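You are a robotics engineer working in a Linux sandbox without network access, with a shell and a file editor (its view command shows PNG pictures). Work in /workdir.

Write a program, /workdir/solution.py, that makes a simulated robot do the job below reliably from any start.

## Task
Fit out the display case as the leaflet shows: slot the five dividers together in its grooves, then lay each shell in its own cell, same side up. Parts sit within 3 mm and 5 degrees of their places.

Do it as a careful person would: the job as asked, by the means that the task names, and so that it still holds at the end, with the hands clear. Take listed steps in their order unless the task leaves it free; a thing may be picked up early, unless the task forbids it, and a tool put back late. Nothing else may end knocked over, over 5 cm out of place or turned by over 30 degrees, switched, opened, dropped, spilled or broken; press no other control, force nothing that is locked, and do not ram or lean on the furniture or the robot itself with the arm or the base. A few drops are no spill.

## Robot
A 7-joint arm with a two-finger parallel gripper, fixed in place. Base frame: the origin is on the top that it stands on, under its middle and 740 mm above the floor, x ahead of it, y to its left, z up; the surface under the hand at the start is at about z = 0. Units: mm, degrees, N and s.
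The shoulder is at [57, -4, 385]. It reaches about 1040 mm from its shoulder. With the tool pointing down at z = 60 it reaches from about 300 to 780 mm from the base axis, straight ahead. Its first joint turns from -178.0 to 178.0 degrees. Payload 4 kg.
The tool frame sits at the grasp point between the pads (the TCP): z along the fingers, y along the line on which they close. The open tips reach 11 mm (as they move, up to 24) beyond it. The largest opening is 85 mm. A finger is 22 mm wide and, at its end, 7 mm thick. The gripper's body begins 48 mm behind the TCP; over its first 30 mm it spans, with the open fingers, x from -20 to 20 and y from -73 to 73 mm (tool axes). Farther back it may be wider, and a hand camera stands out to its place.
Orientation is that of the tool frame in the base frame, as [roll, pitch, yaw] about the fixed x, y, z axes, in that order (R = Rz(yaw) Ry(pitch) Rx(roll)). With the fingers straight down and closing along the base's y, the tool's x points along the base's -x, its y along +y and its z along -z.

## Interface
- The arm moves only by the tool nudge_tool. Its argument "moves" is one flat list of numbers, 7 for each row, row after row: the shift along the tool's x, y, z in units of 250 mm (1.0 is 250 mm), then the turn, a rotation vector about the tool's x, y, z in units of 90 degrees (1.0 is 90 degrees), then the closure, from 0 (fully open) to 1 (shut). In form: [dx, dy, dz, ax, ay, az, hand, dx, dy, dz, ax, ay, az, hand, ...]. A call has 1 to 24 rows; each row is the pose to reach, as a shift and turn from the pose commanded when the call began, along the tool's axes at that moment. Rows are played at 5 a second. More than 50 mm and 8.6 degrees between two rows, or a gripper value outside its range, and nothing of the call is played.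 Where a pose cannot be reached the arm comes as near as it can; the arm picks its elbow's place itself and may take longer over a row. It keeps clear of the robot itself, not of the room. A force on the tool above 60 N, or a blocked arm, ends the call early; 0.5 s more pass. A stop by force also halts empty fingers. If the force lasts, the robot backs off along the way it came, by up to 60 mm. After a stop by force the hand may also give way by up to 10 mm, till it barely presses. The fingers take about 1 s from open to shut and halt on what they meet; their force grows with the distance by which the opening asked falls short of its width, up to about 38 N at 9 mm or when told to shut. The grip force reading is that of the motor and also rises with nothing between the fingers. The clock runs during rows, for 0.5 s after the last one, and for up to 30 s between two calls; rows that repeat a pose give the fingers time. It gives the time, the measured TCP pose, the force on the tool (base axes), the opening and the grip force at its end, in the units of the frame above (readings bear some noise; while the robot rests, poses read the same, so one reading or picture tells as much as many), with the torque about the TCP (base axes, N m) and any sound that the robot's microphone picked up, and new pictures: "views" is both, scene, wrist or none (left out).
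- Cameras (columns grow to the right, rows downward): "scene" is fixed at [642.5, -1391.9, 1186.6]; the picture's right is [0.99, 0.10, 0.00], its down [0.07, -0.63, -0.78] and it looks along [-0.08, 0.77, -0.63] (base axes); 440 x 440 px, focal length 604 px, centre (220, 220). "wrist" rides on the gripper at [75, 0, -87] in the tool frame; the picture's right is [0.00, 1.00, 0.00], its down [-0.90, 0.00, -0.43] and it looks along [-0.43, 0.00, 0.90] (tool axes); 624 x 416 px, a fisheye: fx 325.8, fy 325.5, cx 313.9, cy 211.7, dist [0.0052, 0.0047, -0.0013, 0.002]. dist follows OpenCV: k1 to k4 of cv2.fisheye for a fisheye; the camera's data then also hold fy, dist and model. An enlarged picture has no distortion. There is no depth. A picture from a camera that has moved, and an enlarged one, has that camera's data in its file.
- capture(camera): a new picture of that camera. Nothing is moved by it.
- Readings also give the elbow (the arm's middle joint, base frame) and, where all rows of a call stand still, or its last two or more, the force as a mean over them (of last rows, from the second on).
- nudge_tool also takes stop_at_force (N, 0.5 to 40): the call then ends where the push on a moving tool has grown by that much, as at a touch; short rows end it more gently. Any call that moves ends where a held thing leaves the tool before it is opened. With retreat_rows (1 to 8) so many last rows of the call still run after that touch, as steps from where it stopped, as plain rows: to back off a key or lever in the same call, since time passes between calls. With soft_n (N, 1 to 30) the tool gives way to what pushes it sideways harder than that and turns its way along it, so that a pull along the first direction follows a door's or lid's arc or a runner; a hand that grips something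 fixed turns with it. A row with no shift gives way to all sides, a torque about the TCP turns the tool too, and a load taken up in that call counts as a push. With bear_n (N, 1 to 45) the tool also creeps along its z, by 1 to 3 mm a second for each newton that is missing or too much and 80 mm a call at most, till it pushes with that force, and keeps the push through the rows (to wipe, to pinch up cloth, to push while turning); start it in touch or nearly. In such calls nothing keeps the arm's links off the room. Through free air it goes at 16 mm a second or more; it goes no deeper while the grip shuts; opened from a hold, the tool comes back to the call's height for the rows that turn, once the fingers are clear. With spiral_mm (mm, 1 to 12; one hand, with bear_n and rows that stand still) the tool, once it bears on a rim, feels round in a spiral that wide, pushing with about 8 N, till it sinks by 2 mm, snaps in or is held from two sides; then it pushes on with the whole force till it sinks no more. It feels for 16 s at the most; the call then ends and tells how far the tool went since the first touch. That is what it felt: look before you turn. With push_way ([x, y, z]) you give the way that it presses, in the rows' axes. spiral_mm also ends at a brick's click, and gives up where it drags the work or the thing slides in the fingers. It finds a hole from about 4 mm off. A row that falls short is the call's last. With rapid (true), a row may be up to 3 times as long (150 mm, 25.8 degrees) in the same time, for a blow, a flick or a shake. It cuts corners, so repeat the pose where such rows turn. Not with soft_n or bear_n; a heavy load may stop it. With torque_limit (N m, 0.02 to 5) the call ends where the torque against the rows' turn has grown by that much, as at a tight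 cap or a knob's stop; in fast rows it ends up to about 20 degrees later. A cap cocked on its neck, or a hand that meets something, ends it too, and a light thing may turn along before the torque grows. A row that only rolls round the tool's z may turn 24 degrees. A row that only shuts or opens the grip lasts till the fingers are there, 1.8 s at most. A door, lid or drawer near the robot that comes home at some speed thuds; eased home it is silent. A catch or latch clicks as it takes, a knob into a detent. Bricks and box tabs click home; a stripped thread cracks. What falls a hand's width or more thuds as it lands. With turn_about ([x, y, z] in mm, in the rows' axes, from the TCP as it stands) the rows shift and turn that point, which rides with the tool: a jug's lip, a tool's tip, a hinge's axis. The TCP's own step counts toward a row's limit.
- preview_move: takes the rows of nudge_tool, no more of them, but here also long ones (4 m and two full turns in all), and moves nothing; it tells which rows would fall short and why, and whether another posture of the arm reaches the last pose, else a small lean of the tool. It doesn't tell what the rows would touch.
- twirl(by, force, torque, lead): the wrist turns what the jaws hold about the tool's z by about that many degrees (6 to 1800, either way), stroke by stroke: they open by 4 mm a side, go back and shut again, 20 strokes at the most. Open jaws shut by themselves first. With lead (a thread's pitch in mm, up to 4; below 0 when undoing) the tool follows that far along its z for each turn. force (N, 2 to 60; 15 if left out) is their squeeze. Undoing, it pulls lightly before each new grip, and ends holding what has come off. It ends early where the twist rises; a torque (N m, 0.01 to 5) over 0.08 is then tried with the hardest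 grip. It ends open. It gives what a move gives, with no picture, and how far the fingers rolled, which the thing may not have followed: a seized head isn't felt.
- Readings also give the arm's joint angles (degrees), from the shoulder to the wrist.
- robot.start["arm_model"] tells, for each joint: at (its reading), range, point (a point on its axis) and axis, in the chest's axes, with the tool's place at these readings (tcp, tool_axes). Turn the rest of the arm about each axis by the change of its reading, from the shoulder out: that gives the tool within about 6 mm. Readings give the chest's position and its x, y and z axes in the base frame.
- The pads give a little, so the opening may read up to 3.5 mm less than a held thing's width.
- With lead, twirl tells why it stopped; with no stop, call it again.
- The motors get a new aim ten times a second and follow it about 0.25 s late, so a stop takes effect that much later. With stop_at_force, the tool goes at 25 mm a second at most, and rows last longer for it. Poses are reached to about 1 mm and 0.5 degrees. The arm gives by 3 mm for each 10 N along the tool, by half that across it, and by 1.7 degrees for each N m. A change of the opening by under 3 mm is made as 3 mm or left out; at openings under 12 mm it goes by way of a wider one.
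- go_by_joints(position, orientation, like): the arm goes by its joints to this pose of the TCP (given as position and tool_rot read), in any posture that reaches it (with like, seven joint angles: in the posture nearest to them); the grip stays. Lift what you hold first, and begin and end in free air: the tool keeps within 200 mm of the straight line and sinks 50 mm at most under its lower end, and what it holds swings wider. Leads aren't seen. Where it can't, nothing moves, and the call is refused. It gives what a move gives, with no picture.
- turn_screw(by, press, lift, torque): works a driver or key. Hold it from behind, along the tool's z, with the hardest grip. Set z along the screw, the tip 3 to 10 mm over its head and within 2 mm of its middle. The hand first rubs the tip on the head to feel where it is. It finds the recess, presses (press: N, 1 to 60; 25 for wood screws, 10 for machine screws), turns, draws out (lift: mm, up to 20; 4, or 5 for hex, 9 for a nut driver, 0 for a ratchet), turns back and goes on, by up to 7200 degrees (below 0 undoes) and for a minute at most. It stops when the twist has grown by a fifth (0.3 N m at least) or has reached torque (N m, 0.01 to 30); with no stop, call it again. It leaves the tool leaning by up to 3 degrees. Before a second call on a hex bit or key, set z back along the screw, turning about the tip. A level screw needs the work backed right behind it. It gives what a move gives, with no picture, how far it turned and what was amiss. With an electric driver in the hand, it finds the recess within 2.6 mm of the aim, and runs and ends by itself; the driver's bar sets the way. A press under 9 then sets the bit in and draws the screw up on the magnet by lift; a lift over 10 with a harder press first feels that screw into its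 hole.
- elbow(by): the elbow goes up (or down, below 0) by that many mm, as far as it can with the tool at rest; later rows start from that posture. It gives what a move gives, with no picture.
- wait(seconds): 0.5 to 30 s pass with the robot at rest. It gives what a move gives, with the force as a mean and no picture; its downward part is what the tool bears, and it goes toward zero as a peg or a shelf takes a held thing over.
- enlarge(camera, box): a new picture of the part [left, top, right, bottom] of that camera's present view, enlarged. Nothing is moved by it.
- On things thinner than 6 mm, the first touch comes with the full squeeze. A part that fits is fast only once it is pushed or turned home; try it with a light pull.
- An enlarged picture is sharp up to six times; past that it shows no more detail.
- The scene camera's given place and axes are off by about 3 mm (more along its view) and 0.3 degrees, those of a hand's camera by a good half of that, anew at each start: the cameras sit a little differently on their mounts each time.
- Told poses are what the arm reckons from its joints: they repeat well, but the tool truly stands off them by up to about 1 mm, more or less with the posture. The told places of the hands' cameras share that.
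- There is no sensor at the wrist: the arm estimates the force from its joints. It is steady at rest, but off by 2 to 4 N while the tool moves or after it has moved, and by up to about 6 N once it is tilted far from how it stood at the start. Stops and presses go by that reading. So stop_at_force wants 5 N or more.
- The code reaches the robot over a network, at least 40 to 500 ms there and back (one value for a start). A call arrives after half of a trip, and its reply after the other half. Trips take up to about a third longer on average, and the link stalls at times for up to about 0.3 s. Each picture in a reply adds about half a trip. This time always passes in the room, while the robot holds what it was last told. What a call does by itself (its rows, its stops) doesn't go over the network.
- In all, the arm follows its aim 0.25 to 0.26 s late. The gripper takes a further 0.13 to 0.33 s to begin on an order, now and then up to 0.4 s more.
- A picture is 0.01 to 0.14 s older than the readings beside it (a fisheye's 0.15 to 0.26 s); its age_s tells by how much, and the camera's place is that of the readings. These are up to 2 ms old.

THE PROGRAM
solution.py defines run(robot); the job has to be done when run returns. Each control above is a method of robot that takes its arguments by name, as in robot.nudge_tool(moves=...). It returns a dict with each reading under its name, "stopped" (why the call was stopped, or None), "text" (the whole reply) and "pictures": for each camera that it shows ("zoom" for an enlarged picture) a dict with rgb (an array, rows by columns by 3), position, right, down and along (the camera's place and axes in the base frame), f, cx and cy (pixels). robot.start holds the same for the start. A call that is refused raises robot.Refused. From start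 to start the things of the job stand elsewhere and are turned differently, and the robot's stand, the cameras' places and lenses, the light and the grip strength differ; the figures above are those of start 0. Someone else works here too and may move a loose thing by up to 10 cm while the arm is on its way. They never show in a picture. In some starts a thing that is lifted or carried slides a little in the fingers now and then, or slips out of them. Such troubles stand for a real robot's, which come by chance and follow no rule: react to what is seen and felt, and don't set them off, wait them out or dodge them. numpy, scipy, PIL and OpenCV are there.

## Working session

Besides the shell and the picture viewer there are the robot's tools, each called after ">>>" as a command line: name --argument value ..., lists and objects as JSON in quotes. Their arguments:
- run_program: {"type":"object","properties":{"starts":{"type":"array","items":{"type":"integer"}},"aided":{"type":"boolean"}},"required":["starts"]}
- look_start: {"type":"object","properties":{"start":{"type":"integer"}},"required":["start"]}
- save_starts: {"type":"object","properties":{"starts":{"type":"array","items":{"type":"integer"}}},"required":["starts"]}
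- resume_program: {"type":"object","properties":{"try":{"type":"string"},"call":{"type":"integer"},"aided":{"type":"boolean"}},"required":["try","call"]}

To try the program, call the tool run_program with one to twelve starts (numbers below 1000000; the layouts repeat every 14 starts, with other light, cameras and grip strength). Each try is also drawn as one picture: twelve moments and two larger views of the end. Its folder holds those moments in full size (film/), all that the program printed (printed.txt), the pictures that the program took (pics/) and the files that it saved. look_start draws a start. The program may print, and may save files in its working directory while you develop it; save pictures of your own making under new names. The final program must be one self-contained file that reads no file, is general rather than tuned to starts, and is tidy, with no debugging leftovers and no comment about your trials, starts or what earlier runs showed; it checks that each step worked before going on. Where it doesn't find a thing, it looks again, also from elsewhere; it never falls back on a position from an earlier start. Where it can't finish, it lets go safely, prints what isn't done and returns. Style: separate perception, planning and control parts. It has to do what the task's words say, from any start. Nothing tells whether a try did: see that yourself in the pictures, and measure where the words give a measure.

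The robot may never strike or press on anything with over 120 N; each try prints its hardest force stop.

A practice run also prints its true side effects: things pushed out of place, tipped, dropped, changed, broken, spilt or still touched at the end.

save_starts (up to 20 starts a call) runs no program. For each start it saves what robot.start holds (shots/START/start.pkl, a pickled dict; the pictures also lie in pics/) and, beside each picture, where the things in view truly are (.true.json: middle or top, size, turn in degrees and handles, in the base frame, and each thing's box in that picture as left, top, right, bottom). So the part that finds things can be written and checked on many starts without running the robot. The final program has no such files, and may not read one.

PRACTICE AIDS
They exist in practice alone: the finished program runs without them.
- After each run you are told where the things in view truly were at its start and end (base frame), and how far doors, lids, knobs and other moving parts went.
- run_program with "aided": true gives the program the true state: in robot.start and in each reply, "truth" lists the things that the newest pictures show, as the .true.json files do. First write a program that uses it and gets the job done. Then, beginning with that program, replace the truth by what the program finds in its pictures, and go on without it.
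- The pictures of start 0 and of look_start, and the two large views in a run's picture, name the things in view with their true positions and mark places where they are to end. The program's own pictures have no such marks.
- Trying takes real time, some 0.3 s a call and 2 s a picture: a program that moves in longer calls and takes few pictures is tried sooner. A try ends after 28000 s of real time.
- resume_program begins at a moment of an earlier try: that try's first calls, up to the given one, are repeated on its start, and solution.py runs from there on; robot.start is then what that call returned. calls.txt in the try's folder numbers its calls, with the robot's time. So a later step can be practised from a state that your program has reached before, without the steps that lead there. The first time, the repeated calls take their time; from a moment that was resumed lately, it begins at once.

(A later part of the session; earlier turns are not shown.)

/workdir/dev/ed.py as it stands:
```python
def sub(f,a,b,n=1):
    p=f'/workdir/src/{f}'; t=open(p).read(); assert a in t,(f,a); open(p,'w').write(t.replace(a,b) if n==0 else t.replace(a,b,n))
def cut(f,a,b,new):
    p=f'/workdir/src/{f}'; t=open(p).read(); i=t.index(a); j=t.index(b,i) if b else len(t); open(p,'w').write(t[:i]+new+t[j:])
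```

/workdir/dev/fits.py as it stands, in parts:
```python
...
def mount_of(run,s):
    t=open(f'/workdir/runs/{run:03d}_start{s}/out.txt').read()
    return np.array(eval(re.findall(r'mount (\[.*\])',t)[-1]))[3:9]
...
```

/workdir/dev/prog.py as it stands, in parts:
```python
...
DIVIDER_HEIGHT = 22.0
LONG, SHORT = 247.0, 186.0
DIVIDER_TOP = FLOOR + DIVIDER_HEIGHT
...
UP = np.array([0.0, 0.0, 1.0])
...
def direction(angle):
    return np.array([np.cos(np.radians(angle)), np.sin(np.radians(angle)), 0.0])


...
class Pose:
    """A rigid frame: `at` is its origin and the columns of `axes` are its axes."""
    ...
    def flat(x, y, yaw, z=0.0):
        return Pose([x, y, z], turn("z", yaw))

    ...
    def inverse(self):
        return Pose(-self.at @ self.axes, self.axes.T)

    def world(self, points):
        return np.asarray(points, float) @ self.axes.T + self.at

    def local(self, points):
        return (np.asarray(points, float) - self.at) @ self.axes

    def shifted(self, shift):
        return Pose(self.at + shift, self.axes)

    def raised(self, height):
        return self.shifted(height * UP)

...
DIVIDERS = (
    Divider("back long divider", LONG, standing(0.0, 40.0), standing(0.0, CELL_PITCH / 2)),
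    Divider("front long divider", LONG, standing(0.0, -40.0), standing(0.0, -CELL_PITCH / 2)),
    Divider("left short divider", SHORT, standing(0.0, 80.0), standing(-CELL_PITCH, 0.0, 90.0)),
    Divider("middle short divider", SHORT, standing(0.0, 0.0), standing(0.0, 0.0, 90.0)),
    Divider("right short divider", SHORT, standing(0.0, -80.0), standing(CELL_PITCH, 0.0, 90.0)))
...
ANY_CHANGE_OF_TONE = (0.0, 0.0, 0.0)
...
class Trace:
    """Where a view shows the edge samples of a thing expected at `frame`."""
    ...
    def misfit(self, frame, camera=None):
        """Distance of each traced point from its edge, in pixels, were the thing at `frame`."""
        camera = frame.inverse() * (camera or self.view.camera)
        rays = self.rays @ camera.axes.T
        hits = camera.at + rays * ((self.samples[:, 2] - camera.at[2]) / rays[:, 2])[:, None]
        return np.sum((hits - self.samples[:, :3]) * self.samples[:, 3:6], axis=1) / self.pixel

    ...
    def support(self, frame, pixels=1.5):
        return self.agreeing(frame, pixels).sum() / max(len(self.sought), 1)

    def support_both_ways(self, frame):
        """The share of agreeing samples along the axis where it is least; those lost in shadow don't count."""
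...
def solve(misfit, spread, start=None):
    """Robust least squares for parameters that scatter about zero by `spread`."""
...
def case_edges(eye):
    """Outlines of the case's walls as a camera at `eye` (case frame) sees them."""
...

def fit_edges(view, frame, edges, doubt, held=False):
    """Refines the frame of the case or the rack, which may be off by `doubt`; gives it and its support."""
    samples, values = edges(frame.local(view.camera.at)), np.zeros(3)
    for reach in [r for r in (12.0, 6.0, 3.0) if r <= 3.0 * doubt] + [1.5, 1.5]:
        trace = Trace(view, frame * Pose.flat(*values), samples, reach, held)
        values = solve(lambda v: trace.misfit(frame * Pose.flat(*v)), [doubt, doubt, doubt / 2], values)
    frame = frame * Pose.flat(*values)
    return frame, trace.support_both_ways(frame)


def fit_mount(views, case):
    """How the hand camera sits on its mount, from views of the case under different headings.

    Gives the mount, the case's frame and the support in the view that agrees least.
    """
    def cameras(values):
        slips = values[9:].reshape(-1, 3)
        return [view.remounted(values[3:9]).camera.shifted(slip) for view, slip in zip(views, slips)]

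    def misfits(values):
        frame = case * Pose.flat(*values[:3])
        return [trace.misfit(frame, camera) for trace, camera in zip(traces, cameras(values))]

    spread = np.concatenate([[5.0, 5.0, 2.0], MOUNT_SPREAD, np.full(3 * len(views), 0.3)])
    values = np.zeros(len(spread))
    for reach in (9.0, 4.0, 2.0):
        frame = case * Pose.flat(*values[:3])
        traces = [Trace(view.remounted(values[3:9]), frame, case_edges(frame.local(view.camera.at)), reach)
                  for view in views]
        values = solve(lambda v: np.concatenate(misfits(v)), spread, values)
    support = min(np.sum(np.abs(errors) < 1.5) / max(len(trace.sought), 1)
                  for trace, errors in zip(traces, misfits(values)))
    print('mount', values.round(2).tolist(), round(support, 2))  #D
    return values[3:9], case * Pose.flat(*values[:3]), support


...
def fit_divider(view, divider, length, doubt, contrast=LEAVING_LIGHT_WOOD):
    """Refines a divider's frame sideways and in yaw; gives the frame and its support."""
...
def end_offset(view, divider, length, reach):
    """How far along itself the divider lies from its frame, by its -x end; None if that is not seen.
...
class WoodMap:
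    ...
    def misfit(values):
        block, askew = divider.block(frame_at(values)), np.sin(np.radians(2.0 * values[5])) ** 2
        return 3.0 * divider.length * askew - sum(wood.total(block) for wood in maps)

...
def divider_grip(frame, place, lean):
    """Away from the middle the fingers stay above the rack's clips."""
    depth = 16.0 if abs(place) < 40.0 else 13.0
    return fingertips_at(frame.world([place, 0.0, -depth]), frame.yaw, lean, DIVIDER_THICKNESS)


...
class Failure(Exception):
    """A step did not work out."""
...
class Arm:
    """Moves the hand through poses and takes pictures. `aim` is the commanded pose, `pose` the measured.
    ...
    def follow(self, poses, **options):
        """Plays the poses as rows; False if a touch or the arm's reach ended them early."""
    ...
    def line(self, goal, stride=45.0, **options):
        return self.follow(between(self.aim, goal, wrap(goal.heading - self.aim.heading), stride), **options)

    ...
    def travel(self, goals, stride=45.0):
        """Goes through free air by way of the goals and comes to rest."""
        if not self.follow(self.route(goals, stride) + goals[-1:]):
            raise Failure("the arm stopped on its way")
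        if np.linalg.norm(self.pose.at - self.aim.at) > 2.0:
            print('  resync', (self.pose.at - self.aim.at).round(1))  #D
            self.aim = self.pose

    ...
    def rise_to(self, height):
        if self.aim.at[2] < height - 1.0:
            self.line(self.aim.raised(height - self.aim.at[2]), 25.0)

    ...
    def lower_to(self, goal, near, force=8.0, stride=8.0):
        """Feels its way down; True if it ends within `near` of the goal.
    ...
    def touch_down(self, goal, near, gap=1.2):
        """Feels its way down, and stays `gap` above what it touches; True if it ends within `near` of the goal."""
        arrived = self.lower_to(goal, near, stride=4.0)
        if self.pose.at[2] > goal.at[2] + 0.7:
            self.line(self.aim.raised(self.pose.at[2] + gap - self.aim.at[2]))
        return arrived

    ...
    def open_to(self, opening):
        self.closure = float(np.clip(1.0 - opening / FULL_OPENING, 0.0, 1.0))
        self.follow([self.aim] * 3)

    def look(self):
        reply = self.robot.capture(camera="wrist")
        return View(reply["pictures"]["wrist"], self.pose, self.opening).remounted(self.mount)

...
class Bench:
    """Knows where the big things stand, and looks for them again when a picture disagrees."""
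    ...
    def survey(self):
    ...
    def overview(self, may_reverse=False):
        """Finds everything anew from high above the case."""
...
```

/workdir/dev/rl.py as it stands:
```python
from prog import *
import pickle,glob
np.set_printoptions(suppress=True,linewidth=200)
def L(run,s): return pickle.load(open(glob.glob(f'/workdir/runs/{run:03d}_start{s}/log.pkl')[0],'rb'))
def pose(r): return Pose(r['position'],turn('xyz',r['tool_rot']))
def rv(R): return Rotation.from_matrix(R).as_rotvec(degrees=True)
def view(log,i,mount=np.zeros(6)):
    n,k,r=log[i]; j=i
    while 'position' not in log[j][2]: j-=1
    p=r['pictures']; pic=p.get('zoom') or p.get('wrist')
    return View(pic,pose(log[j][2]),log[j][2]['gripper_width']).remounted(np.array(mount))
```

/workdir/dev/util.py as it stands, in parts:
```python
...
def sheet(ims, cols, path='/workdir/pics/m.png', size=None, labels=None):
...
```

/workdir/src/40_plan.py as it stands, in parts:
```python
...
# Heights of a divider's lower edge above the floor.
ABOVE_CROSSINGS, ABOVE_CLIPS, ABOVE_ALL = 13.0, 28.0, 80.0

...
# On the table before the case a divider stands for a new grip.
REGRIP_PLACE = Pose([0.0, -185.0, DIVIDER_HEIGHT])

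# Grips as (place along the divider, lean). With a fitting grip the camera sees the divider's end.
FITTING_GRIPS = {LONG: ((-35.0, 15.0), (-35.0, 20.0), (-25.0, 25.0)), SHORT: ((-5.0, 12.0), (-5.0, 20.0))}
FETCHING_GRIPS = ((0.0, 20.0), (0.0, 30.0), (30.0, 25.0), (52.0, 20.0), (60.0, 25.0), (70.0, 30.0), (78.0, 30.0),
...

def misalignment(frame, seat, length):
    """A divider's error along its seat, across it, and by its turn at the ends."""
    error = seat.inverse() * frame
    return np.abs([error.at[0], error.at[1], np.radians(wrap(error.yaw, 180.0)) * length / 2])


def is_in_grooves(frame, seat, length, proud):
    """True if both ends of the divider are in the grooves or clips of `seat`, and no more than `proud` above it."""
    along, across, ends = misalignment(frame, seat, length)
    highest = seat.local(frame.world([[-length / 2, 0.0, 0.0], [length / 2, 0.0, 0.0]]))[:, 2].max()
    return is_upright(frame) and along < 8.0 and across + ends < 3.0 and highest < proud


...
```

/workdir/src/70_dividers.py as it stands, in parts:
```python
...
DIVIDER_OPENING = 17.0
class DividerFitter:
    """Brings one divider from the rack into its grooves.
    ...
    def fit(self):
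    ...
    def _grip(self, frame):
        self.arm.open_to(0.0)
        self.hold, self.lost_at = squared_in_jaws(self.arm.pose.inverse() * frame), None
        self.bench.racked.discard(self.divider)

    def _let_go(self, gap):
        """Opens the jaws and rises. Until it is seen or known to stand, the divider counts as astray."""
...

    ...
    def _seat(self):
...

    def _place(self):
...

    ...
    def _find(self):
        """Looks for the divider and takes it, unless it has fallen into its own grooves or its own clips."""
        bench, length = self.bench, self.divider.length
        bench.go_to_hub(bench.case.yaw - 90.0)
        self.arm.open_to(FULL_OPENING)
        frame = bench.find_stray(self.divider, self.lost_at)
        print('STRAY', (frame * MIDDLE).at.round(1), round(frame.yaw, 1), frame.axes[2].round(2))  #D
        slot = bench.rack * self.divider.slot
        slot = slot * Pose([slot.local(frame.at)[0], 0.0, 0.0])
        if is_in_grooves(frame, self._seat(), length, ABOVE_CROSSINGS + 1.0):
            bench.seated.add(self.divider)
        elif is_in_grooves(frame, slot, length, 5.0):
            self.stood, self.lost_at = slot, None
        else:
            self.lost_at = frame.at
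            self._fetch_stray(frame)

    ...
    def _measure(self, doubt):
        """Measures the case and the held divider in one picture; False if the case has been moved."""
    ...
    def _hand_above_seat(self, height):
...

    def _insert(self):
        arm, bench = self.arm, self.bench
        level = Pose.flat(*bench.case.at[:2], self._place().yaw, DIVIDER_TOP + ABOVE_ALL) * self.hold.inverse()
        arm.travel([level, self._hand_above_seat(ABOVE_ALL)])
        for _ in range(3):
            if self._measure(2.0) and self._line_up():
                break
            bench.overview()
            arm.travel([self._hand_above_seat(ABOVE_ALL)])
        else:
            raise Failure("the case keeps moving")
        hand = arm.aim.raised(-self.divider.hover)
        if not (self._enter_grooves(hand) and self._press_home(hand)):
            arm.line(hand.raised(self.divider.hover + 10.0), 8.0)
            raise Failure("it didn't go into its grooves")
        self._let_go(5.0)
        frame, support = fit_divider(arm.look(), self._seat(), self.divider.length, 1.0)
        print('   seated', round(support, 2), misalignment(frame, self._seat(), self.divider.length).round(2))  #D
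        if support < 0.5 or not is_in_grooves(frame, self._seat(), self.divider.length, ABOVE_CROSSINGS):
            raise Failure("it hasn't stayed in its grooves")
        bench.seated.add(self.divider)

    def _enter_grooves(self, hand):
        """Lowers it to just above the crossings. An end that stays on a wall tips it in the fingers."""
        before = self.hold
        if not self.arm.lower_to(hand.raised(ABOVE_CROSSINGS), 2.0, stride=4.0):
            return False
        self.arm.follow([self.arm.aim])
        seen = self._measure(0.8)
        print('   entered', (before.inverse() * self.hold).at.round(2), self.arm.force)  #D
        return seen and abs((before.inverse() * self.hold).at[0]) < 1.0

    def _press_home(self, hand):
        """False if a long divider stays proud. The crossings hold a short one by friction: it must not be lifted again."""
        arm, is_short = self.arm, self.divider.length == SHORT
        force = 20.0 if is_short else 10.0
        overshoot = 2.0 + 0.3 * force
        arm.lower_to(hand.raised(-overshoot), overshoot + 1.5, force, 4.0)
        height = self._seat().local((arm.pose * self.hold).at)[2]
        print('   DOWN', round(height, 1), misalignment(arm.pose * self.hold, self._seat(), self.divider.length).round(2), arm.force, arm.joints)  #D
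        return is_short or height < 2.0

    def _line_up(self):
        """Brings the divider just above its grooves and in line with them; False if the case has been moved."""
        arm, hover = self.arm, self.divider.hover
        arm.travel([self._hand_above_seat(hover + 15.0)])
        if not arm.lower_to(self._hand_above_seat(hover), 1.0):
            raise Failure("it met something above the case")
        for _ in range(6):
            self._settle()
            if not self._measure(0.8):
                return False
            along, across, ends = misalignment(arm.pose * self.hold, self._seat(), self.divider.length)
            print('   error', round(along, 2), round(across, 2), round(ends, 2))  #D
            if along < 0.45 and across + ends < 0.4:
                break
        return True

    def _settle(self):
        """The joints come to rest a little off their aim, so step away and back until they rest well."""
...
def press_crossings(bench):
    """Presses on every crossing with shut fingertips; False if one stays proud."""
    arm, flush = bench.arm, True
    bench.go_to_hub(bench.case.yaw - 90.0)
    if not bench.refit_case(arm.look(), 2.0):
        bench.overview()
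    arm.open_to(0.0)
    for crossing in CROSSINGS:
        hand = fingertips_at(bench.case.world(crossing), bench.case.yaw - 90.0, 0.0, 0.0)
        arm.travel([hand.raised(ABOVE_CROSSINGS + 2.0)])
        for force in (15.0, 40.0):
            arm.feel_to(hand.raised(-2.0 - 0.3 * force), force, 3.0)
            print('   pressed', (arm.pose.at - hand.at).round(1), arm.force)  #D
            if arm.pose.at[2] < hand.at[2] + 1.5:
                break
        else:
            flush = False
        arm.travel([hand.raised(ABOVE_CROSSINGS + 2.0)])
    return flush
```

>>> run_program --starts '[411]'

```text
start 411: the program ran to its end; ended at 922 s after 742 calls; force stops 0; side effects: short slat1 is still touched; picture: runs/030_start411/film.png
truly, at the start (base frame, mm): display case middle [455.0, -71.0, 20.0], turned -48.0 degrees; long divider middle [218.0, 140.0, 19.0], turned -48.0 degrees; long divider middle [278.0, 193.0, 19.0], turned -48.0 degrees; short divider middle [189.0, 113.0, 19.0], turned -48.0 degrees; short divider middle [248.0, 166.0, 19.0], turned -48.0 degrees; short divider middle [308.0, 220.0, 19.0], turned -48.0 degrees; scallop shell middle [697.0, -236.0, 16.0], turned 29.0 degrees; cockle shell middle [655.0, -369.0, 19.0], turned 44.0 degrees; mussel shell middle [696.0, -147.0, 16.0], turned 53.0 degrees; clam shell middle [654.0, -280.0, 16.0], turned 68.0 degrees; whelk shell middle [786.0, -238.0, 18.0], turned 27.0 degrees; snail shell middle [564.0, -279.0, 19.0], turned 20.0 degrees; turret shell middle [699.0, -325.0, 16.0], turned 55.0 degrees; periwinkle shell middle [741.0, -193.0, 18.0], turned 40.0 degrees; urchin shell middle [608.0, -235.0, 18.0], turned 31.0 degrees; tiger cowrie shell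 middle [743.0, -282.0, 18.0], turned 66.0 degrees
truly, at the end (base frame, mm): display case middle [455.0, -72.0, 20.0], turned -48.0 degrees; long divider middle [218.0, 140.0, 19.0], turned -48.0 degrees; long divider middle [278.0, 193.0, 19.0], turned -48.0 degrees; short divider middle [189.0, 113.0, 19.0], turned -48.0 degrees; short divider middle [478.0, -52.0, 37.0], turned 42.0 degrees; short divider middle [308.0, 220.0, 19.0], turned -48.0 degrees; scallop shell middle [697.0, -236.0, 16.0], turned 29.0 degrees; cockle shell middle [655.0, -369.0, 19.0], turned 44.0 degrees; mussel shell middle [696.0, -147.0, 16.0], turned 53.0 degrees; clam shell middle [654.0, -280.0, 16.0], turned 68.0 degrees; whelk shell middle [786.0, -238.0, 18.0], turned 27.0 degrees; snail shell middle [564.0, -279.0, 19.0], turned 20.0 degrees; turret shell middle [699.0, -325.0, 16.0], turned 55.0 degrees; periwinkle shell middle [741.0, -193.0, 18.0], turned 40.0 degrees; urchin shell middle [608.0, -235.0, 18.0], turned 31.0 degrees; tiger cowrie shell middle [743.0, -282.0, 18.0], turned 66.0 degrees
<run_path>.Failure: it has shifted in the fingers
[742 922s]
```

```bash
cd /workdir; grep -E "TRIAL|Error|Fail" runs/030_start411/out.txt | cut -d']' -f2- | tr -s ' '
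```

```text
 TRIAL (0, 0, 0) 0 True [ 0. -0.1] 0.2 [ 0. -0.2 11.6] 0.7 2.1 [ 0.3 -0. ]
 TRIAL (0, 0.7, 0) 0 True [0.5 0.6] 0.0 [-0. 0.6 11.3] 1.7 0.1 [0.3 0.1]
 TRIAL (0, 1.0, 0) 0 True [-0.3 1. ] -0.1 [-0.3 0.6 11. ] 1.2 2.4 [-0.2 -0. ]
 TRIAL (0, 1.3, 0) 0 True [0.2 1.4] 0.1 [ 0.1 1.7 10.7] 1.2 -0.1 [-0. -0.1]
 TRIAL (0, -1.0, 0) 0 False [ 0.1 -0.9] 0.1 [ 0.8 -1.1 17.5] 1.1 -0.2 [0.1 0. ]
 TRIAL (0, -1.3, 0) 0 False [-0. -1.4] 0.0 [ 0. -1.2 17.2] 2.0 -0.1 [-0.1 0.1]
 TRIAL (1.2, 0, 0) 0 True [1.5 0.2] 0.1 [ 0.8 0.9 11.1] 2.3 1.6 [ 0.2 -0.2]
 TRIAL (-1.2, 0, 0) 0 True [-1.4 0. ] 0.1 [-1.3 -0.1 11. ] 1.3 3.0 [-0.2 0.3]
 TRIAL (1.8, 0, 0) 0 True [1.6 0.1] 0.0 [ 1.9 -0.2 11.1] 2.2 2.0 [ 0.4 -0.2]
 TRIAL (-1.8, 0, 0) 0 False [-2. 0.1] 0.1 [-2. 0.3 17.6] -0.5 -0.0 [-0.1 0.1]
 TRIAL (0, 0.6, 0.6) 0 True [-0.2 0.5] 0.8 [-0.3 0.9 10.9] 0.4 0.0 [-0.1 -0.1]
 TRIAL (0, 0, 0) 1 True [-0. 0.1] 0.1 [ 0.2 0.8 10.9] 0.9 0.6 [ 0. -0.1]
 TRIAL (0, 1.3, 0) 1 True [-0. 1.4] -0.0 [-0.2 0.9 10.5] 0.1 0.2 [0.5 0.3]
 TRIAL (0, -1.3, 0) 1 False [-0.2 -1.3] 0.2 [ 0.5 -1.3 17.6] 1.5 0.5 [0.5 0.2]
 TRIAL (0, 1.8, 0) 1 True [-0.1 1.8] 0.1 [ 0.5 1.8 11.6] -0.7 -0.5 [ 0.2 -0.3]
 TRIAL (0, 0.9, 0.9) 1 True [-0.3 1. ] 0.8 [ 0.3 1.1 10.1] -0.5 -0.1 [-0.4 0. ]
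 TRIAL (0, -0.9, 0.9) 1 False [ 0.2 -0.7] 0.7 [ 1.4 -1.5 17.4] 0.3 -0.5 [ 0.1 -0.1]
 TRIAL (0, 0, 1.3) 1 True [-0.1 -0. ] 1.4 [-0.4 1. 11.1] 0.8 -0.3 [0.2 0.1]
 TRIAL (1.8, 0, 0) 1 True [1.6 0.1] 0.1 [ 1.4 0.3 11.7] 2.7 1.3 [0.2 0. ]
 TRIAL (-1.8, 0, 0) 1 True [-2.1 -0.1] 0.0 [-2. 0.4 11. ] 2.7 17.8 [0.1 0.4]
 raise Failure("it has shifted in the fingers")
<run_path>.Failure: it has shifted in the fingers
```

```bash
cd /workdir/dev; cat > z5.py <<'E'
from fits import *
import sys
def hovers(run,s):
    out=[]
    for l in open(f'/workdir/runs/{run:03d}_start{s}/out.txt'):
        m=re.match(r'\[(\d+) \d+s\] +(.*)',l)
        if not m: continue
        i,t=int(m[1]),m[2]
        if ' overview 0' in l: case=Pose.flat(*eval(re.search(r'(\(.*?\))',t)[1]))
        if t.startswith('DIVIDER'): nm=' '.join(t.split()[1:4])
        if t.startswith('error'): last=(i,nm,case)
        if t.startswith('entered') or (run==30 and t.startswith('TRIAL')): out.append(last)
    return out
def refit(v,case):
    best=max((fit_edges(v,case*Pose.flat(a,b,0),case_edges,4.0,True) for a,b in [(0,0)]),key=lambda x:x[1]); return fit_edges(v,best[0],case_edges,0.8,True)
if __name__=='__main__':
  for run,s in ((30,411),(27,411),(27,414),(24,401),(24,407)):
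    log=L(run,s); M=mount_of(run,s)
    for i,nm,case in hovers(run,s)[-3:][:2]:
        v=view(log,i,M); cs,sup=refit(v,case); S=case_edges(cs.local(v.camera.at)); tr=Trace(v,cs,S,1.5,True); e=tr.misfit(cs)*tr.pixel
        o=''
        for ax,vals in ((0,(-131.4,-119.9,119.9,131.4)),(1,(-112.4,-89.3,89.3,100.9))):
            for x in vals:
                m=(np.abs(tr.samples[:,ax]-x)<.01)&(np.abs(tr.samples[:,3+ax])>.5); n=((np.abs(tr.sought[:,ax]-x)<.01)&(np.abs(tr.sought[:,3+ax])>.5)).sum()
                o+=f' {np.median(e[m]*tr.samples[m,3+ax]) if m.any() else 0:5.2f}({m.sum()}/{n})'
            o+=' |'
        print(s,nm[:6],round(sup,2),o)
E
python3 z5.py
```

```text
411 middle 0.63   0.14(20/20) -0.06(15/16) -1.24(15/16) -1.50(18/19) |  0.10(38/38) -0.15(30/32)  0.00(0/0)  0.00(0/0) |
411 middle 0.92   0.60(22/22)  0.40(17/18) -0.49(17/18) -0.67(22/22) |  0.19(15/15) -0.10(30/32)  0.00(0/0)  0.00(0/0) |
411 left s 0.85   0.06(18/18) -0.01(15/17) -1.03(9/24) -1.40(4/17) |  0.06(18/18) -0.06(31/33)  0.00(0/0)  0.00(0/0) |
411 middle 0.59   0.10(20/20) -0.19(13/16) -1.21(8/16)  0.00(0/20) |  0.10(38/38) -0.18(29/32)  0.00(0/0)  0.00(0/0) |
414 front  0.92  -0.02(28/28)  0.03(20/23)  0.00(0/0)  0.00(0/0) |  0.11(19/19)  0.12(16/17) -0.11(16/17) -0.24(21/21) |
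414 left s 0.81   0.06(18/18) -0.09(11/17)  0.38(7/24) -0.34(16/17) | -0.26(17/17)  0.13(31/33)  0.00(0/0)  0.00(0/0) |
401 left s 0.79  -0.07(18/18)  0.04(16/17)  0.07(16/24)  0.28(10/18) | -0.06(23/23)  0.03(31/33)  0.00(0/0)  0.00(0/0) |
401 middle 0.92   0.02(19/19) -0.08(14/16)  0.05(14/17) -0.01(20/20) | -0.02(38/38)  0.03(29/33)  0.00(0/0)  0.00(0/0) |
407 left s 0.71   0.07(18/18)  0.06(16/17) -0.51(16/24) -0.75(8/27) | -0.03(23/23)  0.02(31/33)  0.00(0/0)  0.00(0/0) |
407 middle 0.9   0.27(20/20)  0.08(16/17) -0.23(16/18) -0.20(20/20) | -0.02(21/21)  0.01(30/33)  0.00(0/0)  0.00(0/0) |
```

```bash
cd /workdir/dev; cp -r ../src src_027; cp prog.py old_prog.py; python3 - <<'E'
from ed import *
cut('24_edges.py','def fit_edges','def fit_mount','''def fit_edges(view, frame, edges, doubt, held=False):
    """Refines the frame of the case or the rack, which may be off by `doubt`; gives it and its support.

    The height is fitted too, though not kept: an error in it would make opposite walls disagree.
    """
    samples, values = edges(frame.local(view.camera.at)), np.zeros(4)
    for reach in [r for r in (12.0, 6.0, 3.0) if r <= 3.0 * doubt] + [2.0, 1.5]:
        trace = Trace(view, frame * Pose.flat(*values), samples, reach, held)
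        values = solve(lambda v: trace.misfit(frame * Pose.flat(*v)), [doubt, doubt, doubt / 2, 0.7], values)
    fit_edges.z = values[3]  #D
    return frame * Pose.flat(*values[:3]), trace.support_both_ways(frame * Pose.flat(*values))


''')
E
python3 build.py; cat > z6.py <<'E'
from z5 import *
import old_prog as O
for run,s in [(30,411),(27,411),(27,414),(27,402),(27,404),(27,412),(27,413)]+[(24,k) for k in (401,403,405,406,407,408,409,410)]:
    log=L(run,s); M=mount_of(run,s); o=''
    for i,nm,case in hovers(run,s)[-5:]:
        v=view(log,i,M); c0,_=fit_edges(v,case,case_edges,4.0,True); a,sa=O.fit_edges(v,c0*Pose.flat(.3,.2,0),case_edges,.8,True); b,sb=fit_edges(v,c0*Pose.flat(.3,.2,0),case_edges,.8,True); z=fit_edges.z
        c,_=fit_edges(v,c0*Pose.flat(-.6,-.3,0),case_edges,.8,True); d=b.local(a.at)
        o+=f' | {d[0]:4.1f} {d[1]:4.1f} z{z:4.1f} {sa:.2f}>{sb:.2f}'+('!' if np.linalg.norm(c.at-b.at)>.1 else '')
    print(s,o)
E
python3 z6.py
```

```text
411  |  0.6  0.4 z-0.8 0.65>0.95 |  0.5  0.3 z-0.6 0.68>0.95 |  0.7  0.4 z-0.9 0.63>0.95 |  0.0  0.3 z-0.7 0.92>0.92 |  0.3  0.3 z-0.6 0.90>0.95
411  |  0.0  0.0 z-0.1 0.95>0.95 |  0.1 -0.0 z-0.3 0.94>0.93 |  0.3  0.2 z-0.8 0.85>0.76 |  0.8  0.5 z-0.9 0.59>0.93 | -0.2  0.2 z-0.6 0.76>0.82
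414  |  0.0  0.0 z-0.1 0.95>0.95 |  0.1 -0.0 z-0.2 0.92>0.93 |  0.0  0.0 z-0.1 0.81>0.82 |  0.0  0.1 z-0.2 0.92>0.92
402  |  0.1  0.0 z-0.3 0.96>0.96 |  0.1 -0.1 z-0.2 0.92>0.92 |  0.0  0.0 z-0.0 0.84>0.84 |  0.0  0.0 z-0.1 0.94>0.94 | -0.0  0.1 z-0.2 0.83>0.82
404  | -0.0 -0.0 z 0.1 0.94>0.94 |  0.1 -0.0 z-0.2 0.93>0.91 | -0.0 -0.0 z 0.0 0.81>0.81 | -0.0  0.0 z-0.1 0.93>0.93 |  0.0  0.0 z-0.1 0.85>0.85
412  |  0.2  0.0 z-0.6 0.95>0.95 |  0.2  0.1 z-0.6 0.93>0.93 |  0.0 -0.1 z 0.3 0.88>0.88 |  0.0 -0.0 z 0.1 0.92>0.92 | -0.1  0.1 z-0.3 0.88>0.87
413  |  0.1  0.0 z-0.3 0.95>0.95 |  0.1 -0.0 z-0.2 0.94>0.94 |  0.0 -0.0 z 0.1 0.85>0.85 | -0.0 -0.0 z 0.1 0.92>0.92 | -0.1 -0.1 z 0.3 0.87>0.87
401  |  0.1  0.0 z-0.3 0.95>0.95 |  0.0  0.0 z-0.1 0.94>0.94 | -0.0 -0.0 z 0.1 0.79>0.81 | -0.0 -0.0 z 0.0 0.92>0.92 | -0.0 -0.1 z 0.3 0.84>0.84
403  |  0.0  0.0 z-0.0 0.95>0.95 | -0.2  0.0 z 0.5 0.94>0.94 |  0.2  0.2 z-0.5 0.84>0.79 |  0.3  0.2 z-0.5 0.92>0.92 | -0.0  0.1 z-0.2 0.84>0.84
405  |  0.1  0.0 z-0.2 0.95>0.95 |  0.0  0.0 z-0.1 0.93>0.93 |  0.0  0.0 z-0.1 0.88>0.88 |  0.0  0.0 z-0.0 0.90>0.90 | -0.0 -0.0 z 0.0 0.84>0.84
406  |  0.0  0.0 z-0.2 0.95>0.95 |  0.1 -0.0 z-0.2 0.93>0.93 |  0.0  0.1 z-0.3 0.87>0.86 | -0.0  0.1 z-0.3 0.93>0.93 |  0.0  0.0 z-0.0 0.91>0.91
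407  |  0.1  0.0 z-0.2 0.93>0.93 |  0.2  0.0 z-0.3 0.94>0.94 |  0.1  0.1 z-0.4 0.71>0.69 |  0.0  0.1 z-0.2 0.90>0.90 | -0.0  0.1 z-0.4 0.87>0.85
408  |  0.1  0.0 z-0.2 0.95>0.95 |  0.1  0.0 z-0.2 0.93>0.93 | -0.0  0.1 z-0.2 0.91>0.90 |  0.0  0.1 z-0.3 0.90>0.90 | -0.0  0.1 z-0.3 0.88>0.88
409  |  0.0  0.0 z-0.1 0.95>0.95 |  0.0 -0.0 z-0.0 0.93>0.93 | -0.0 -0.0 z 0.1 0.90>0.91 |  0.0  0.1 z-0.2 0.93>0.93 | -0.0  0.0 z-0.1 0.86>0.86
410  |  0.1  0.0 z-0.2 0.95>0.95 |  0.2  0.0 z-0.5 0.93>0.93 |  0.0  0.0 z-0.2 0.89>0.88 | -0.0  0.1 z-0.1 0.92>0.92 | -0.0  0.1 z-0.2 0.84>0.84
```

```bash
cd /workdir/dev; cat > z7.py <<'E'
from z5 import *
log=L(30,411); M=mount_of(30,411); ims=[];lab=[]
T=[(int(m[1]),m[2]) for m in re.finditer(r'\[(\d+) \d+s\] TRIAL.* (\S+) \[.*\]',open('/workdir/runs/030_start411/out.txt').read())]
H=hovers(30,411)
for (i,o),h in list(zip(T,H))[:8]:
    for j in (h[0],i):
        ims.append(cv2.resize(view(log,j).rgb[0:110,280:350],None,fx=3,fy=3,interpolation=cv2.INTER_CUBIC)); lab.append(f'{j} {o if j==i else ""}')
sheet(ims,8,labels=lab); print('ok')
E
python3 z7.py
```

```text
ok
```

View /workdir/pics/m.png

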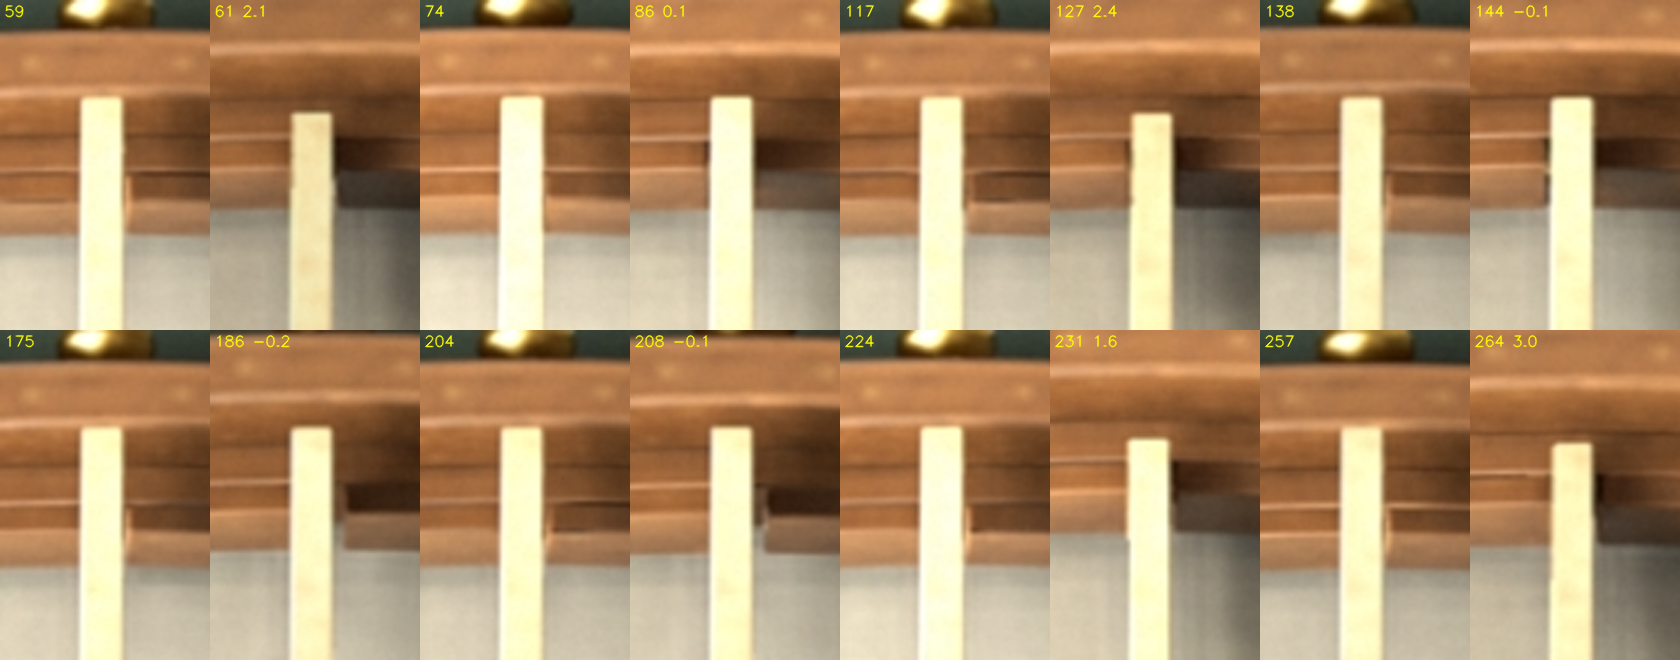

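```bash
cd /workdir/dev; cat > z8.py <<'E'
from z5 import *
log=L(30,411); M=mount_of(30,411)
T=[(int(m[1]),m[2],m[3]) for m in re.finditer(r'\[(\d+) \d+s\] TRIAL (\(.*\) \d \w+).* (\S+) \[.*\]',open('/workdir/runs/030_start411/out.txt').read())]
H=hovers(30,411); dv=DIVIDERS[3]
def meas(j,case):
    v=view(log,j,M); cs,sup=refit(v,case); z=fit_edges.z; seat=cs*dv.seat
    nom=v.hand*(divider_grip(Pose([0,0,0]),-5,20).inverse())
    f,sp=fit_divider(v,nom,SHORT,.5,ANY_CHANGE_OF_TONE); e=seat.inverse()*f; h=nom.inverse()*f
    ends=e.world([[-93,0,-22],[93,0,-22]])[:,1]
    return f'near {ends[0]:5.2f} far {ends[1]:5.2f} inhand {h.at[1]:.2f} {h.yaw:5.2f} z {z:4.1f} roll {np.degrees(e.axes[2,1]):.1f}'
for (i,t,o),h in zip(T,H): print(t,o,'|',meas(i,h[2]))
E
python3 z8.py; grep -E "DIVIDER|mount" ../runs/030_start411/out.txt
```

```text
(0, 0, 0) 0 True 2.1 | near -0.35 far -1.05 inhand 1.02  0.09 z -0.8 roll 0.1
(0, 0.7, 0) 0 True 0.1 | near  0.47 far  0.13 inhand 0.79  0.09 z -0.9 roll 0.0
(0, 1.0, 0) 0 True 2.4 | near  0.24 far -1.14 inhand 0.43  0.08 z -0.7 roll 0.1
(0, 1.3, 0) 0 True -0.1 | near  0.87 far  1.01 inhand 0.56  0.03 z -0.8 roll 0.1
(0, -1.0, 0) 0 False -0.2 | near -1.59 far -2.57 inhand 0.81  0.04 z -1.0 roll 0.1
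(0, -1.3, 0) 0 False -0.1 | near -1.87 far -2.75 inhand 0.57  0.04 z -0.9 roll 0.1
(1.2, 0, 0) 0 True 1.6 | near -0.41 far -0.30 inhand 0.31  0.23 z -0.9 roll 0.3
(-1.2, 0, 0) 0 True 3.0 | near -0.48 far -1.26 inhand 0.45  0.05 z -1.0 roll 0.3
(1.8, 0, 0) 0 True 2.0 | near -0.47 far -1.60 inhand 0.70  0.15 z -0.8 roll 0.0
(-1.8, 0, 0) 0 False -0.0 | near -0.28 far -0.70 inhand 0.73  0.21 z -0.8 roll 0.1
(0, 0.6, 0.6) 0 True 0.0 | near -0.23 far  0.19 inhand 0.78  0.09 z -0.7 roll 0.2
(0, 0, 0) 1 True 0.6 | near -0.50 far  0.38 inhand 0.56  0.39 z -0.6 roll 0.2
(0, 1.3, 0) 1 True 0.2 | near  0.63 far  0.34 inhand 0.91  0.19 z -0.9 roll 0.2
(0, -1.3, 0) 1 False 0.5 | near -1.75 far -2.59 inhand 0.54  0.21 z -0.9 roll 0.2
(0, 1.8, 0) 1 True -0.5 | near  0.69 far  1.19 inhand 0.87  0.40 z -0.9 roll -0.2
(0, 0.9, 0.9) 1 True -0.1 | near -0.29 far  0.43 inhand 0.84  0.17 z -0.5 roll 0.1
(0, -0.9, 0.9) 1 False -0.5 | near -2.49 far -1.91 inhand 0.72  0.19 z -0.8 roll 0.1
(0, 0, 1.3) 1 True -0.3 | near -0.81 far  0.75 inhand 0.36  0.13 z -0.8 roll 0.1
(1.8, 0, 0) 1 True 1.3 | near -0.47 far -0.26 inhand 0.67  0.31 z -0.8 roll 0.1
(-1.8, 0, 0) 1 True 17.8 | near -0.84 far -1.65 inhand -0.03  0.11 z -0.9 roll 0.1
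[16 34s] mount [1.07, -1.55, 0.06, -0.72, 2.12, 3.15, 0.07, -0.08, -0.13, 0.17, -0.14, 0.31, -0.29, -0.08, -0.09, -0.01, 0.27, -0.15, 0.14, -0.05, -0.11] 0.94
[21 41s] DIVIDER middle short divider (-5.0, 20.0) [0. 0. 0.]
```

```bash
cd /workdir/dev; python3 - <<'E'
from ed import *
cut('70_dividers.py','    def _insert(self):','    def _line_up(self):','''    def _insert(self):
        arm, bench, divider = self.arm, self.bench, self.divider
        level = Pose.flat(*bench.case.at[:2], self._place().yaw, DIVIDER_TOP + ABOVE_ALL) * self.hold.inverse()
        arm.travel([level, self._hand_above_seat(ABOVE_ALL)])
        for _ in range(3):
            if self._measure(2.0) and self._line_up():
                break
            bench.overview()
            arm.travel([self._hand_above_seat(ABOVE_ALL)])
        else:
            raise Failure("the case keeps moving")
        hand = arm.aim.raised(-divider.hover)
        if not self._enter_grooves(hand):
            print('   ROCK')  #D
            arm.follow(stirring(hand.raised(ENTERED), 6.0), stop_at_force=20.0)
        if not self._press_home(hand) and divider.length == LONG:
            arm.line(hand.raised(divider.hover + 10.0), 8.0)
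            raise Failure("it didn't go into its grooves")
        self._let_go(5.0)
        frame, support = fit_divider(arm.look(), self._seat(), divider.length, 1.0)
        print('   seated', round(support, 2), misalignment(frame, self._seat(), divider.length).round(2))  #D
        if support < 0.5 or not is_in_grooves(frame, self._seat(), divider.length, ENTERED):
            raise Failure("it hasn't stayed in its grooves")
        bench.seated.add(divider)

    def _enter_grooves(self, hand):
        """Lowers it a little way into its grooves. An end that stays on a wall tips it in the fingers."""
        arm = self.arm
        arrived = arm.lower_to(hand.raised(ENTERED), 2.5, 10.0, 4.0)
        arm.follow([arm.aim])
        offset = end_offset(arm.look(), arm.pose * self.hold, self.divider.length, 20.0)
        print('   entered', arrived, offset, (self._seat().inverse() * arm.pose * self.hold).at.round(1), arm.force)  #D
        return arrived and offset is not None and abs(offset) < 0.6

    def _press_home(self, hand):
        """False if it stays proud. The crossings grip a short divider, so lifting it would pull out the long ones."""
        arm = self.arm
        force = 20.0 if self.divider.length == SHORT else 10.0
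        overshoot = 2.0 + 0.3 * force
        arm.lower_to(hand.raised(-overshoot), overshoot + 1.5, force, 4.0)
        height = self._seat().local((arm.pose * self.hold).at)[2]
        print('   DOWN', round(height, 1), misalignment(arm.pose * self.hold, self._seat(), self.divider.length).round(2), arm.force, arm.joints)  #D
        return height < 2.0

    def _square_up(self):
        """Stands a short divider across the long ones and takes it anew, for it may have sunk in the fingers."""
        arm, place = self.arm, self._seat() * SQUARING_PLACE
        hand = place * self.hold.inverse()
        arm.travel([hand.raised(15.0)])
        if not arm.touch_down(hand.raised(-3.0), 15.0, 0.0):
            raise Failure("it met something above the case")
        print('   squared', (arm.pose.at - hand.at).round(1))  #D
        arm.open_to(DIVIDER_OPENING)
        arm.travel([hand])
        self._grip(place)
        arm.travel([hand.raised(4.0)])

''')
sub('70_dividers.py','''        arm.travel([self._hand_above_seat(hover + 15.0)])
''','''        if self.divider.length == SHORT:
            self._square_up()
        else:
            arm.travel([self._hand_above_seat(hover + 15.0)])
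''')
sub('70_dividers.py','length, ABOVE_CROSSINGS + 1.0):','length, DIVIDER_HEIGHT if length == SHORT else ENTERED):')
sub('70_dividers.py','hand.raised(ABOVE_CROSSINGS + 2.0)','hand.raised(DIVIDER_HEIGHT)',0)
sub('40_plan.py','ABOVE_CROSSINGS, ABOVE_CLIPS, ABOVE_ALL = 13.0, 28.0, 80.0','ENTERED, ABOVE_CLIPS, ABOVE_ALL = 12.0, 28.0, 80.0')
sub('40_plan.py','''REGRIP_PLACE = Pose([0.0, -185.0, DIVIDER_HEIGHT])
''','''REGRIP_PLACE = Pose([0.0, -185.0, DIVIDER_HEIGHT])
# Seen from its seat, a short divider stands here on the long ones, with no notch over another.
SQUARING_PLACE = Pose([16.0, 12.0, DIVIDER_HEIGHT])
''')
sub('40_plan.py','def misalignment(','''def stirring(hand, depth):
    """Poses that sink by `depth` in widening circles, so that an end caught on a wall passes over its groove."""
    return [hand.shifted((0.8 + 1.4 * t) * direction(1260.0 * t) - t * depth * UP)
            for t in np.linspace(0.0, 1.0, 22)] + [hand.raised(-depth)]


def misalignment(''')
E
cat > inj.py <<'E'

import zlib
_rng = None
_lu0 = DividerFitter._line_up
def _lu1(self):
    ok = _lu0(self)
    if ok and not getattr(self, 'injected', False):
        self.injected = True
        end = _rng.choice([-1, 1]); kind = _rng.random(); e = _rng.uniform(1.2, 1.9) * _rng.choice([-1, 1]); half = self.divider.length / 2
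        off = Pose.flat(end * abs(e), 0, 0) if kind < .3 else Pose.flat(0, e / 2, np.degrees(end * e / 2 / half)) if kind < .85 else Pose.flat(0, e, 0)
        seat0 = self._seat; self._seat = lambda: seat0() * off; self._settle(); self._seat = seat0
        print('INJECT', 'along' if kind < .3 else 'end' if kind < .85 else 'both', end, round(e, 1))
    return ok
DividerFitter._line_up = _lu1
def _run(robot):
    global _rng
    _rng = np.random.default_rng(zlib.crc32(robot.start['pictures']['scene']['rgb'].tobytes()))
    bench = Bench(Arm(robot)); bench.survey()
    for d in DIVIDERS:
        if not DividerFitter(bench, d).fit(): return print('not done', d.name)
    print('done', press_crossings(bench)); bench.arm.rise_to(300)
E
grep -n ABOVE_CROSS ../src/*; python3 build.py harness inj; cat > irep.sh <<'E'
#!/bin/bash
for d in /workdir/runs/$(printf %03d $1)_start${2:-*}; do echo "== $(basename $d)"
grep -E "INJECT|entered|DOWN|squared|pressed|eased|divider: |done|Error|giving" $d/out.txt | cut -d']' -f2- | sed -E 's/(entered \w+ -?[0-9]+\.[0-9])[0-9]*/\1/; s/(DOWN \S+) .*/\1/; s/pressed \[ *\S+ +\S+ +(\S+) *\].*/p\1/; s/(entered.*\]) \[.*/\1/; s/squared \[ *\S+ +\S+ +(\S+) *\]/sq\1/' | tr -s ' ' | paste -sd' ' | sed -E 's/( sq\S+ +)?INJECT/\n&/g; s/ +/ /g'; done
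E
chmod +x irep.sh
```

```text
(no output)
```

>>> run_program --starts '[411,414,415]'

```text
start 411: the program ran to its end; ended at 445 s after 301 calls; force stops 0; side effects: none; picture: runs/031_start411/film.png
truly, at the start (base frame, mm): display case middle [455.0, -71.0, 20.0], turned -48.0 degrees; long divider middle [218.0, 140.0, 19.0], turned -48.0 degrees; long divider middle [278.0, 193.0, 19.0], turned -48.0 degrees; short divider middle [189.0, 113.0, 19.0], turned -48.0 degrees; short divider middle [248.0, 166.0, 19.0], turned -48.0 degrees; short divider middle [308.0, 220.0, 19.0], turned -48.0 degrees; scallop shell middle [697.0, -236.0, 16.0], turned 29.0 degrees; cockle shell middle [655.0, -369.0, 19.0], turned 44.0 degrees; mussel shell middle [696.0, -147.0, 16.0], turned 53.0 degrees; clam shell middle [654.0, -280.0, 16.0], turned 68.0 degrees; whelk shell middle [786.0, -238.0, 18.0], turned 27.0 degrees; snail shell middle [564.0, -279.0, 19.0], turned 20.0 degrees; turret shell middle [699.0, -325.0, 16.0], turned 55.0 degrees; periwinkle shell middle [741.0, -193.0, 18.0], turned 40.0 degrees; urchin shell middle [608.0, -235.0, 18.0], turned 31.0 degrees; tiger cowrie shell middle [743.0, -282.0, 18.0], turned 66.0 degrees
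truly, at the end (base frame, mm): display case middle [455.0, -71.0, 20.0], turned -48.0 degrees; long divider middle [444.0, -81.0, 19.0], turned -48.0 degrees; long divider middle [489.0, -41.0, 19.0], turned -48.0 degrees; short divider middle [507.0, -106.0, 19.0], turned 42.0 degrees; short divider middle [467.0, -61.0, 28.0], turned 43.0 degrees; short divider middle [425.0, -16.0, 19.0], turned 42.0 degrees; scallop shell middle [697.0, -236.0, 16.0], turned 29.0 degrees; cockle shell middle [655.0, -369.0, 19.0], turned 44.0 degrees; mussel shell middle [696.0, -147.0, 16.0], turned 53.0 degrees; clam shell middle [654.0, -280.0, 16.0], turned 68.0 degrees; whelk shell middle [786.0, -238.0, 18.0], turned 27.0 degrees; snail shell middle [564.0, -279.0, 19.0], turned 20.0 degrees; turret shell middle [699.0, -325.0, 16.0], turned 55.0 degrees; periwinkle shell middle [741.0, -193.0, 18.0], turned 40.0 degrees; urchin shell middle [608.0, -235.0, 18.0], turned 31.0 degrees; tiger cowrie shell middle [743.0, -282.0, 18.0], turned 66.0 degrees
[299 441s]    pressed [ 0.1 -0.  -0.9] [1.  1.3 0.5]
[300 442s] done False

start 414: the program ran to its end; ended at 547 s after 320 calls; force stops 0; side effects: none; picture: runs/031_start414/film.png
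truly, at the start (base frame, mm): display case middle [480.0, -86.0, 20.0], turned -45.0 degrees; long divider middle [219.0, 115.0, 19.0], turned -28.0 degrees; long divider middle [257.0, 186.0, 19.0], turned -28.0 degrees; short divider middle [200.0, 80.0, 19.0], turned -28.0 degrees; short divider middle [238.0, 151.0, 19.0], turned -28.0 degrees; short divider middle [276.0, 221.0, 19.0], turned -28.0 degrees; scallop shell middle [697.0, -236.0, 16.0], turned 29.0 degrees; cockle shell middle [655.0, -369.0, 19.0], turned 44.0 degrees; mussel shell middle [696.0, -147.0, 16.0], turned 53.0 degrees; clam shell middle [654.0, -280.0, 16.0], turned 68.0 degrees; whelk shell middle [786.0, -238.0, 18.0], turned 27.0 degrees; snail shell middle [564.0, -279.0, 19.0], turned 20.0 degrees; turret shell middle [699.0, -325.0, 16.0], turned 55.0 degrees; periwinkle shell middle [741.0, -193.0, 18.0], turned 40.0 degrees; urchin shell middle [608.0, -235.0, 18.0], turned 31.0 degrees; tiger cowrie shell middle [743.0, -282.0, 18.0], turned 66.0 degrees
truly, at the end (base frame, mm): display case middle [480.0, -86.0, 20.0], turned -45.0 degrees; long divider middle [469.0, -98.0, 19.0], turned -45.0 degrees; long divider middle [512.0, -55.0, 19.0], turned -45.0 degrees; short divider middle [534.0, -119.0, 19.0], turned 45.0 degrees; short divider middle [491.0, -76.0, 19.0], turned 45.0 degrees; short divider middle [448.0, -33.0, 19.0], turned 45.0 degrees; scallop shell middle [697.0, -236.0, 16.0], turned 29.0 degrees; cockle shell middle [655.0, -369.0, 19.0], turned 44.0 degrees; mussel shell middle [696.0, -147.0, 16.0], turned 53.0 degrees; clam shell middle [654.0, -280.0, 16.0], turned 68.0 degrees; whelk shell middle [786.0, -238.0, 18.0], turned 27.0 degrees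; snail shell middle [564.0, -279.0, 19.0], turned 20.0 degrees; turret shell middle [699.0, -325.0, 16.0], turned 55.0 degrees; periwinkle shell middle [741.0, -193.0, 18.0], turned 40.0 degrees; urchin shell middle [608.0, -235.0, 18.0], turned 31.0 degrees; tiger cowrie shell middle [743.0, -282.0, 18.0], turned 66.0 degrees
[318 543s]    pressed [ 0.   0.3 -1.2] [-4.2  2.5 11.7]
[319 544s] done True

start 415: the program ran to its end; ended at 472 s after 280 calls; force stops 0; side effects: none; picture: runs/031_start415/film.png
truly, at the start (base frame, mm): display case middle [466.0, -72.0, 20.0], turned -47.0 degrees; long divider middle [199.0, 164.0, 19.0], turned -44.0 degrees; long divider middle [254.0, 222.0, 19.0], turned -44.0 degrees; short divider middle [171.0, 135.0, 19.0], turned -44.0 degrees; short divider middle [226.0, 193.0, 19.0], turned -44.0 degrees; short divider middle [281.0, 251.0, 19.0], turned -44.0 degrees; scallop shell middle [697.0, -236.0, 16.0], turned 29.0 degrees; cockle shell middle [655.0, -369.0, 19.0], turned 44.0 degrees; mussel shell middle [696.0, -147.0, 16.0], turned 53.0 degrees; clam shell middle [654.0, -280.0, 16.0], turned 68.0 degrees; whelk shell middle [786.0, -238.0, 18.0], turned 27.0 degrees; snail shell middle [564.0, -279.0, 19.0], turned 20.0 degrees; turret shell middle [699.0, -325.0, 16.0], turned 55.0 degrees; periwinkle shell middle [741.0, -193.0, 18.0], turned 40.0 degrees; urchin shell middle [608.0, -235.0, 18.0], turned 31.0 degrees; tiger cowrie shell middle [743.0, -282.0, 18.0], turned 66.0 degrees
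truly, at the end (base frame, mm): display case middle [466.0, -71.0, 20.0], turned -47.0 degrees; long divider middle [455.0, -82.0, 19.0], turned -47.0 degrees; long divider middle [500.0, -41.0, 19.0], turned -47.0 degrees; short divider middle [519.0, -106.0, 19.0], turned 43.0 degrees; short divider middle [479.0, -61.0, 28.0], turned 44.0 degrees; short divider middle [436.0, -17.0, 19.0], turned 43.0 degrees; scallop shell middle [697.0, -236.0, 16.0], turned 29.0 degrees; cockle shell middle [655.0, -369.0, 19.0], turned 44.0 degrees; mussel shell middle [696.0, -147.0, 16.0], turned 53.0 degrees; clam shell middle [654.0, -280.0, 16.0], turned 68.0 degrees; whelk shell middle [786.0, -238.0, 18.0], turned 27.0 degrees; snail shell middle [564.0, -279.0, 19.0], turned 20.0 degrees; turret shell middle [699.0, -325.0, 16.0], turned 55.0 degrees; periwinkle shell middle [741.0, -193.0, 18.0], turned 40.0 degrees; urchin shell middle [608.0, -235.0, 18.0], turned 31.0 degrees; tiger cowrie shell middle [743.0, -282.0, 18.0], turned 66.0 degrees
[278 468s]    pressed [ 0.6  0.5 -1.3] [-0.7  0.9 12.6]
[279 469s] done False
```

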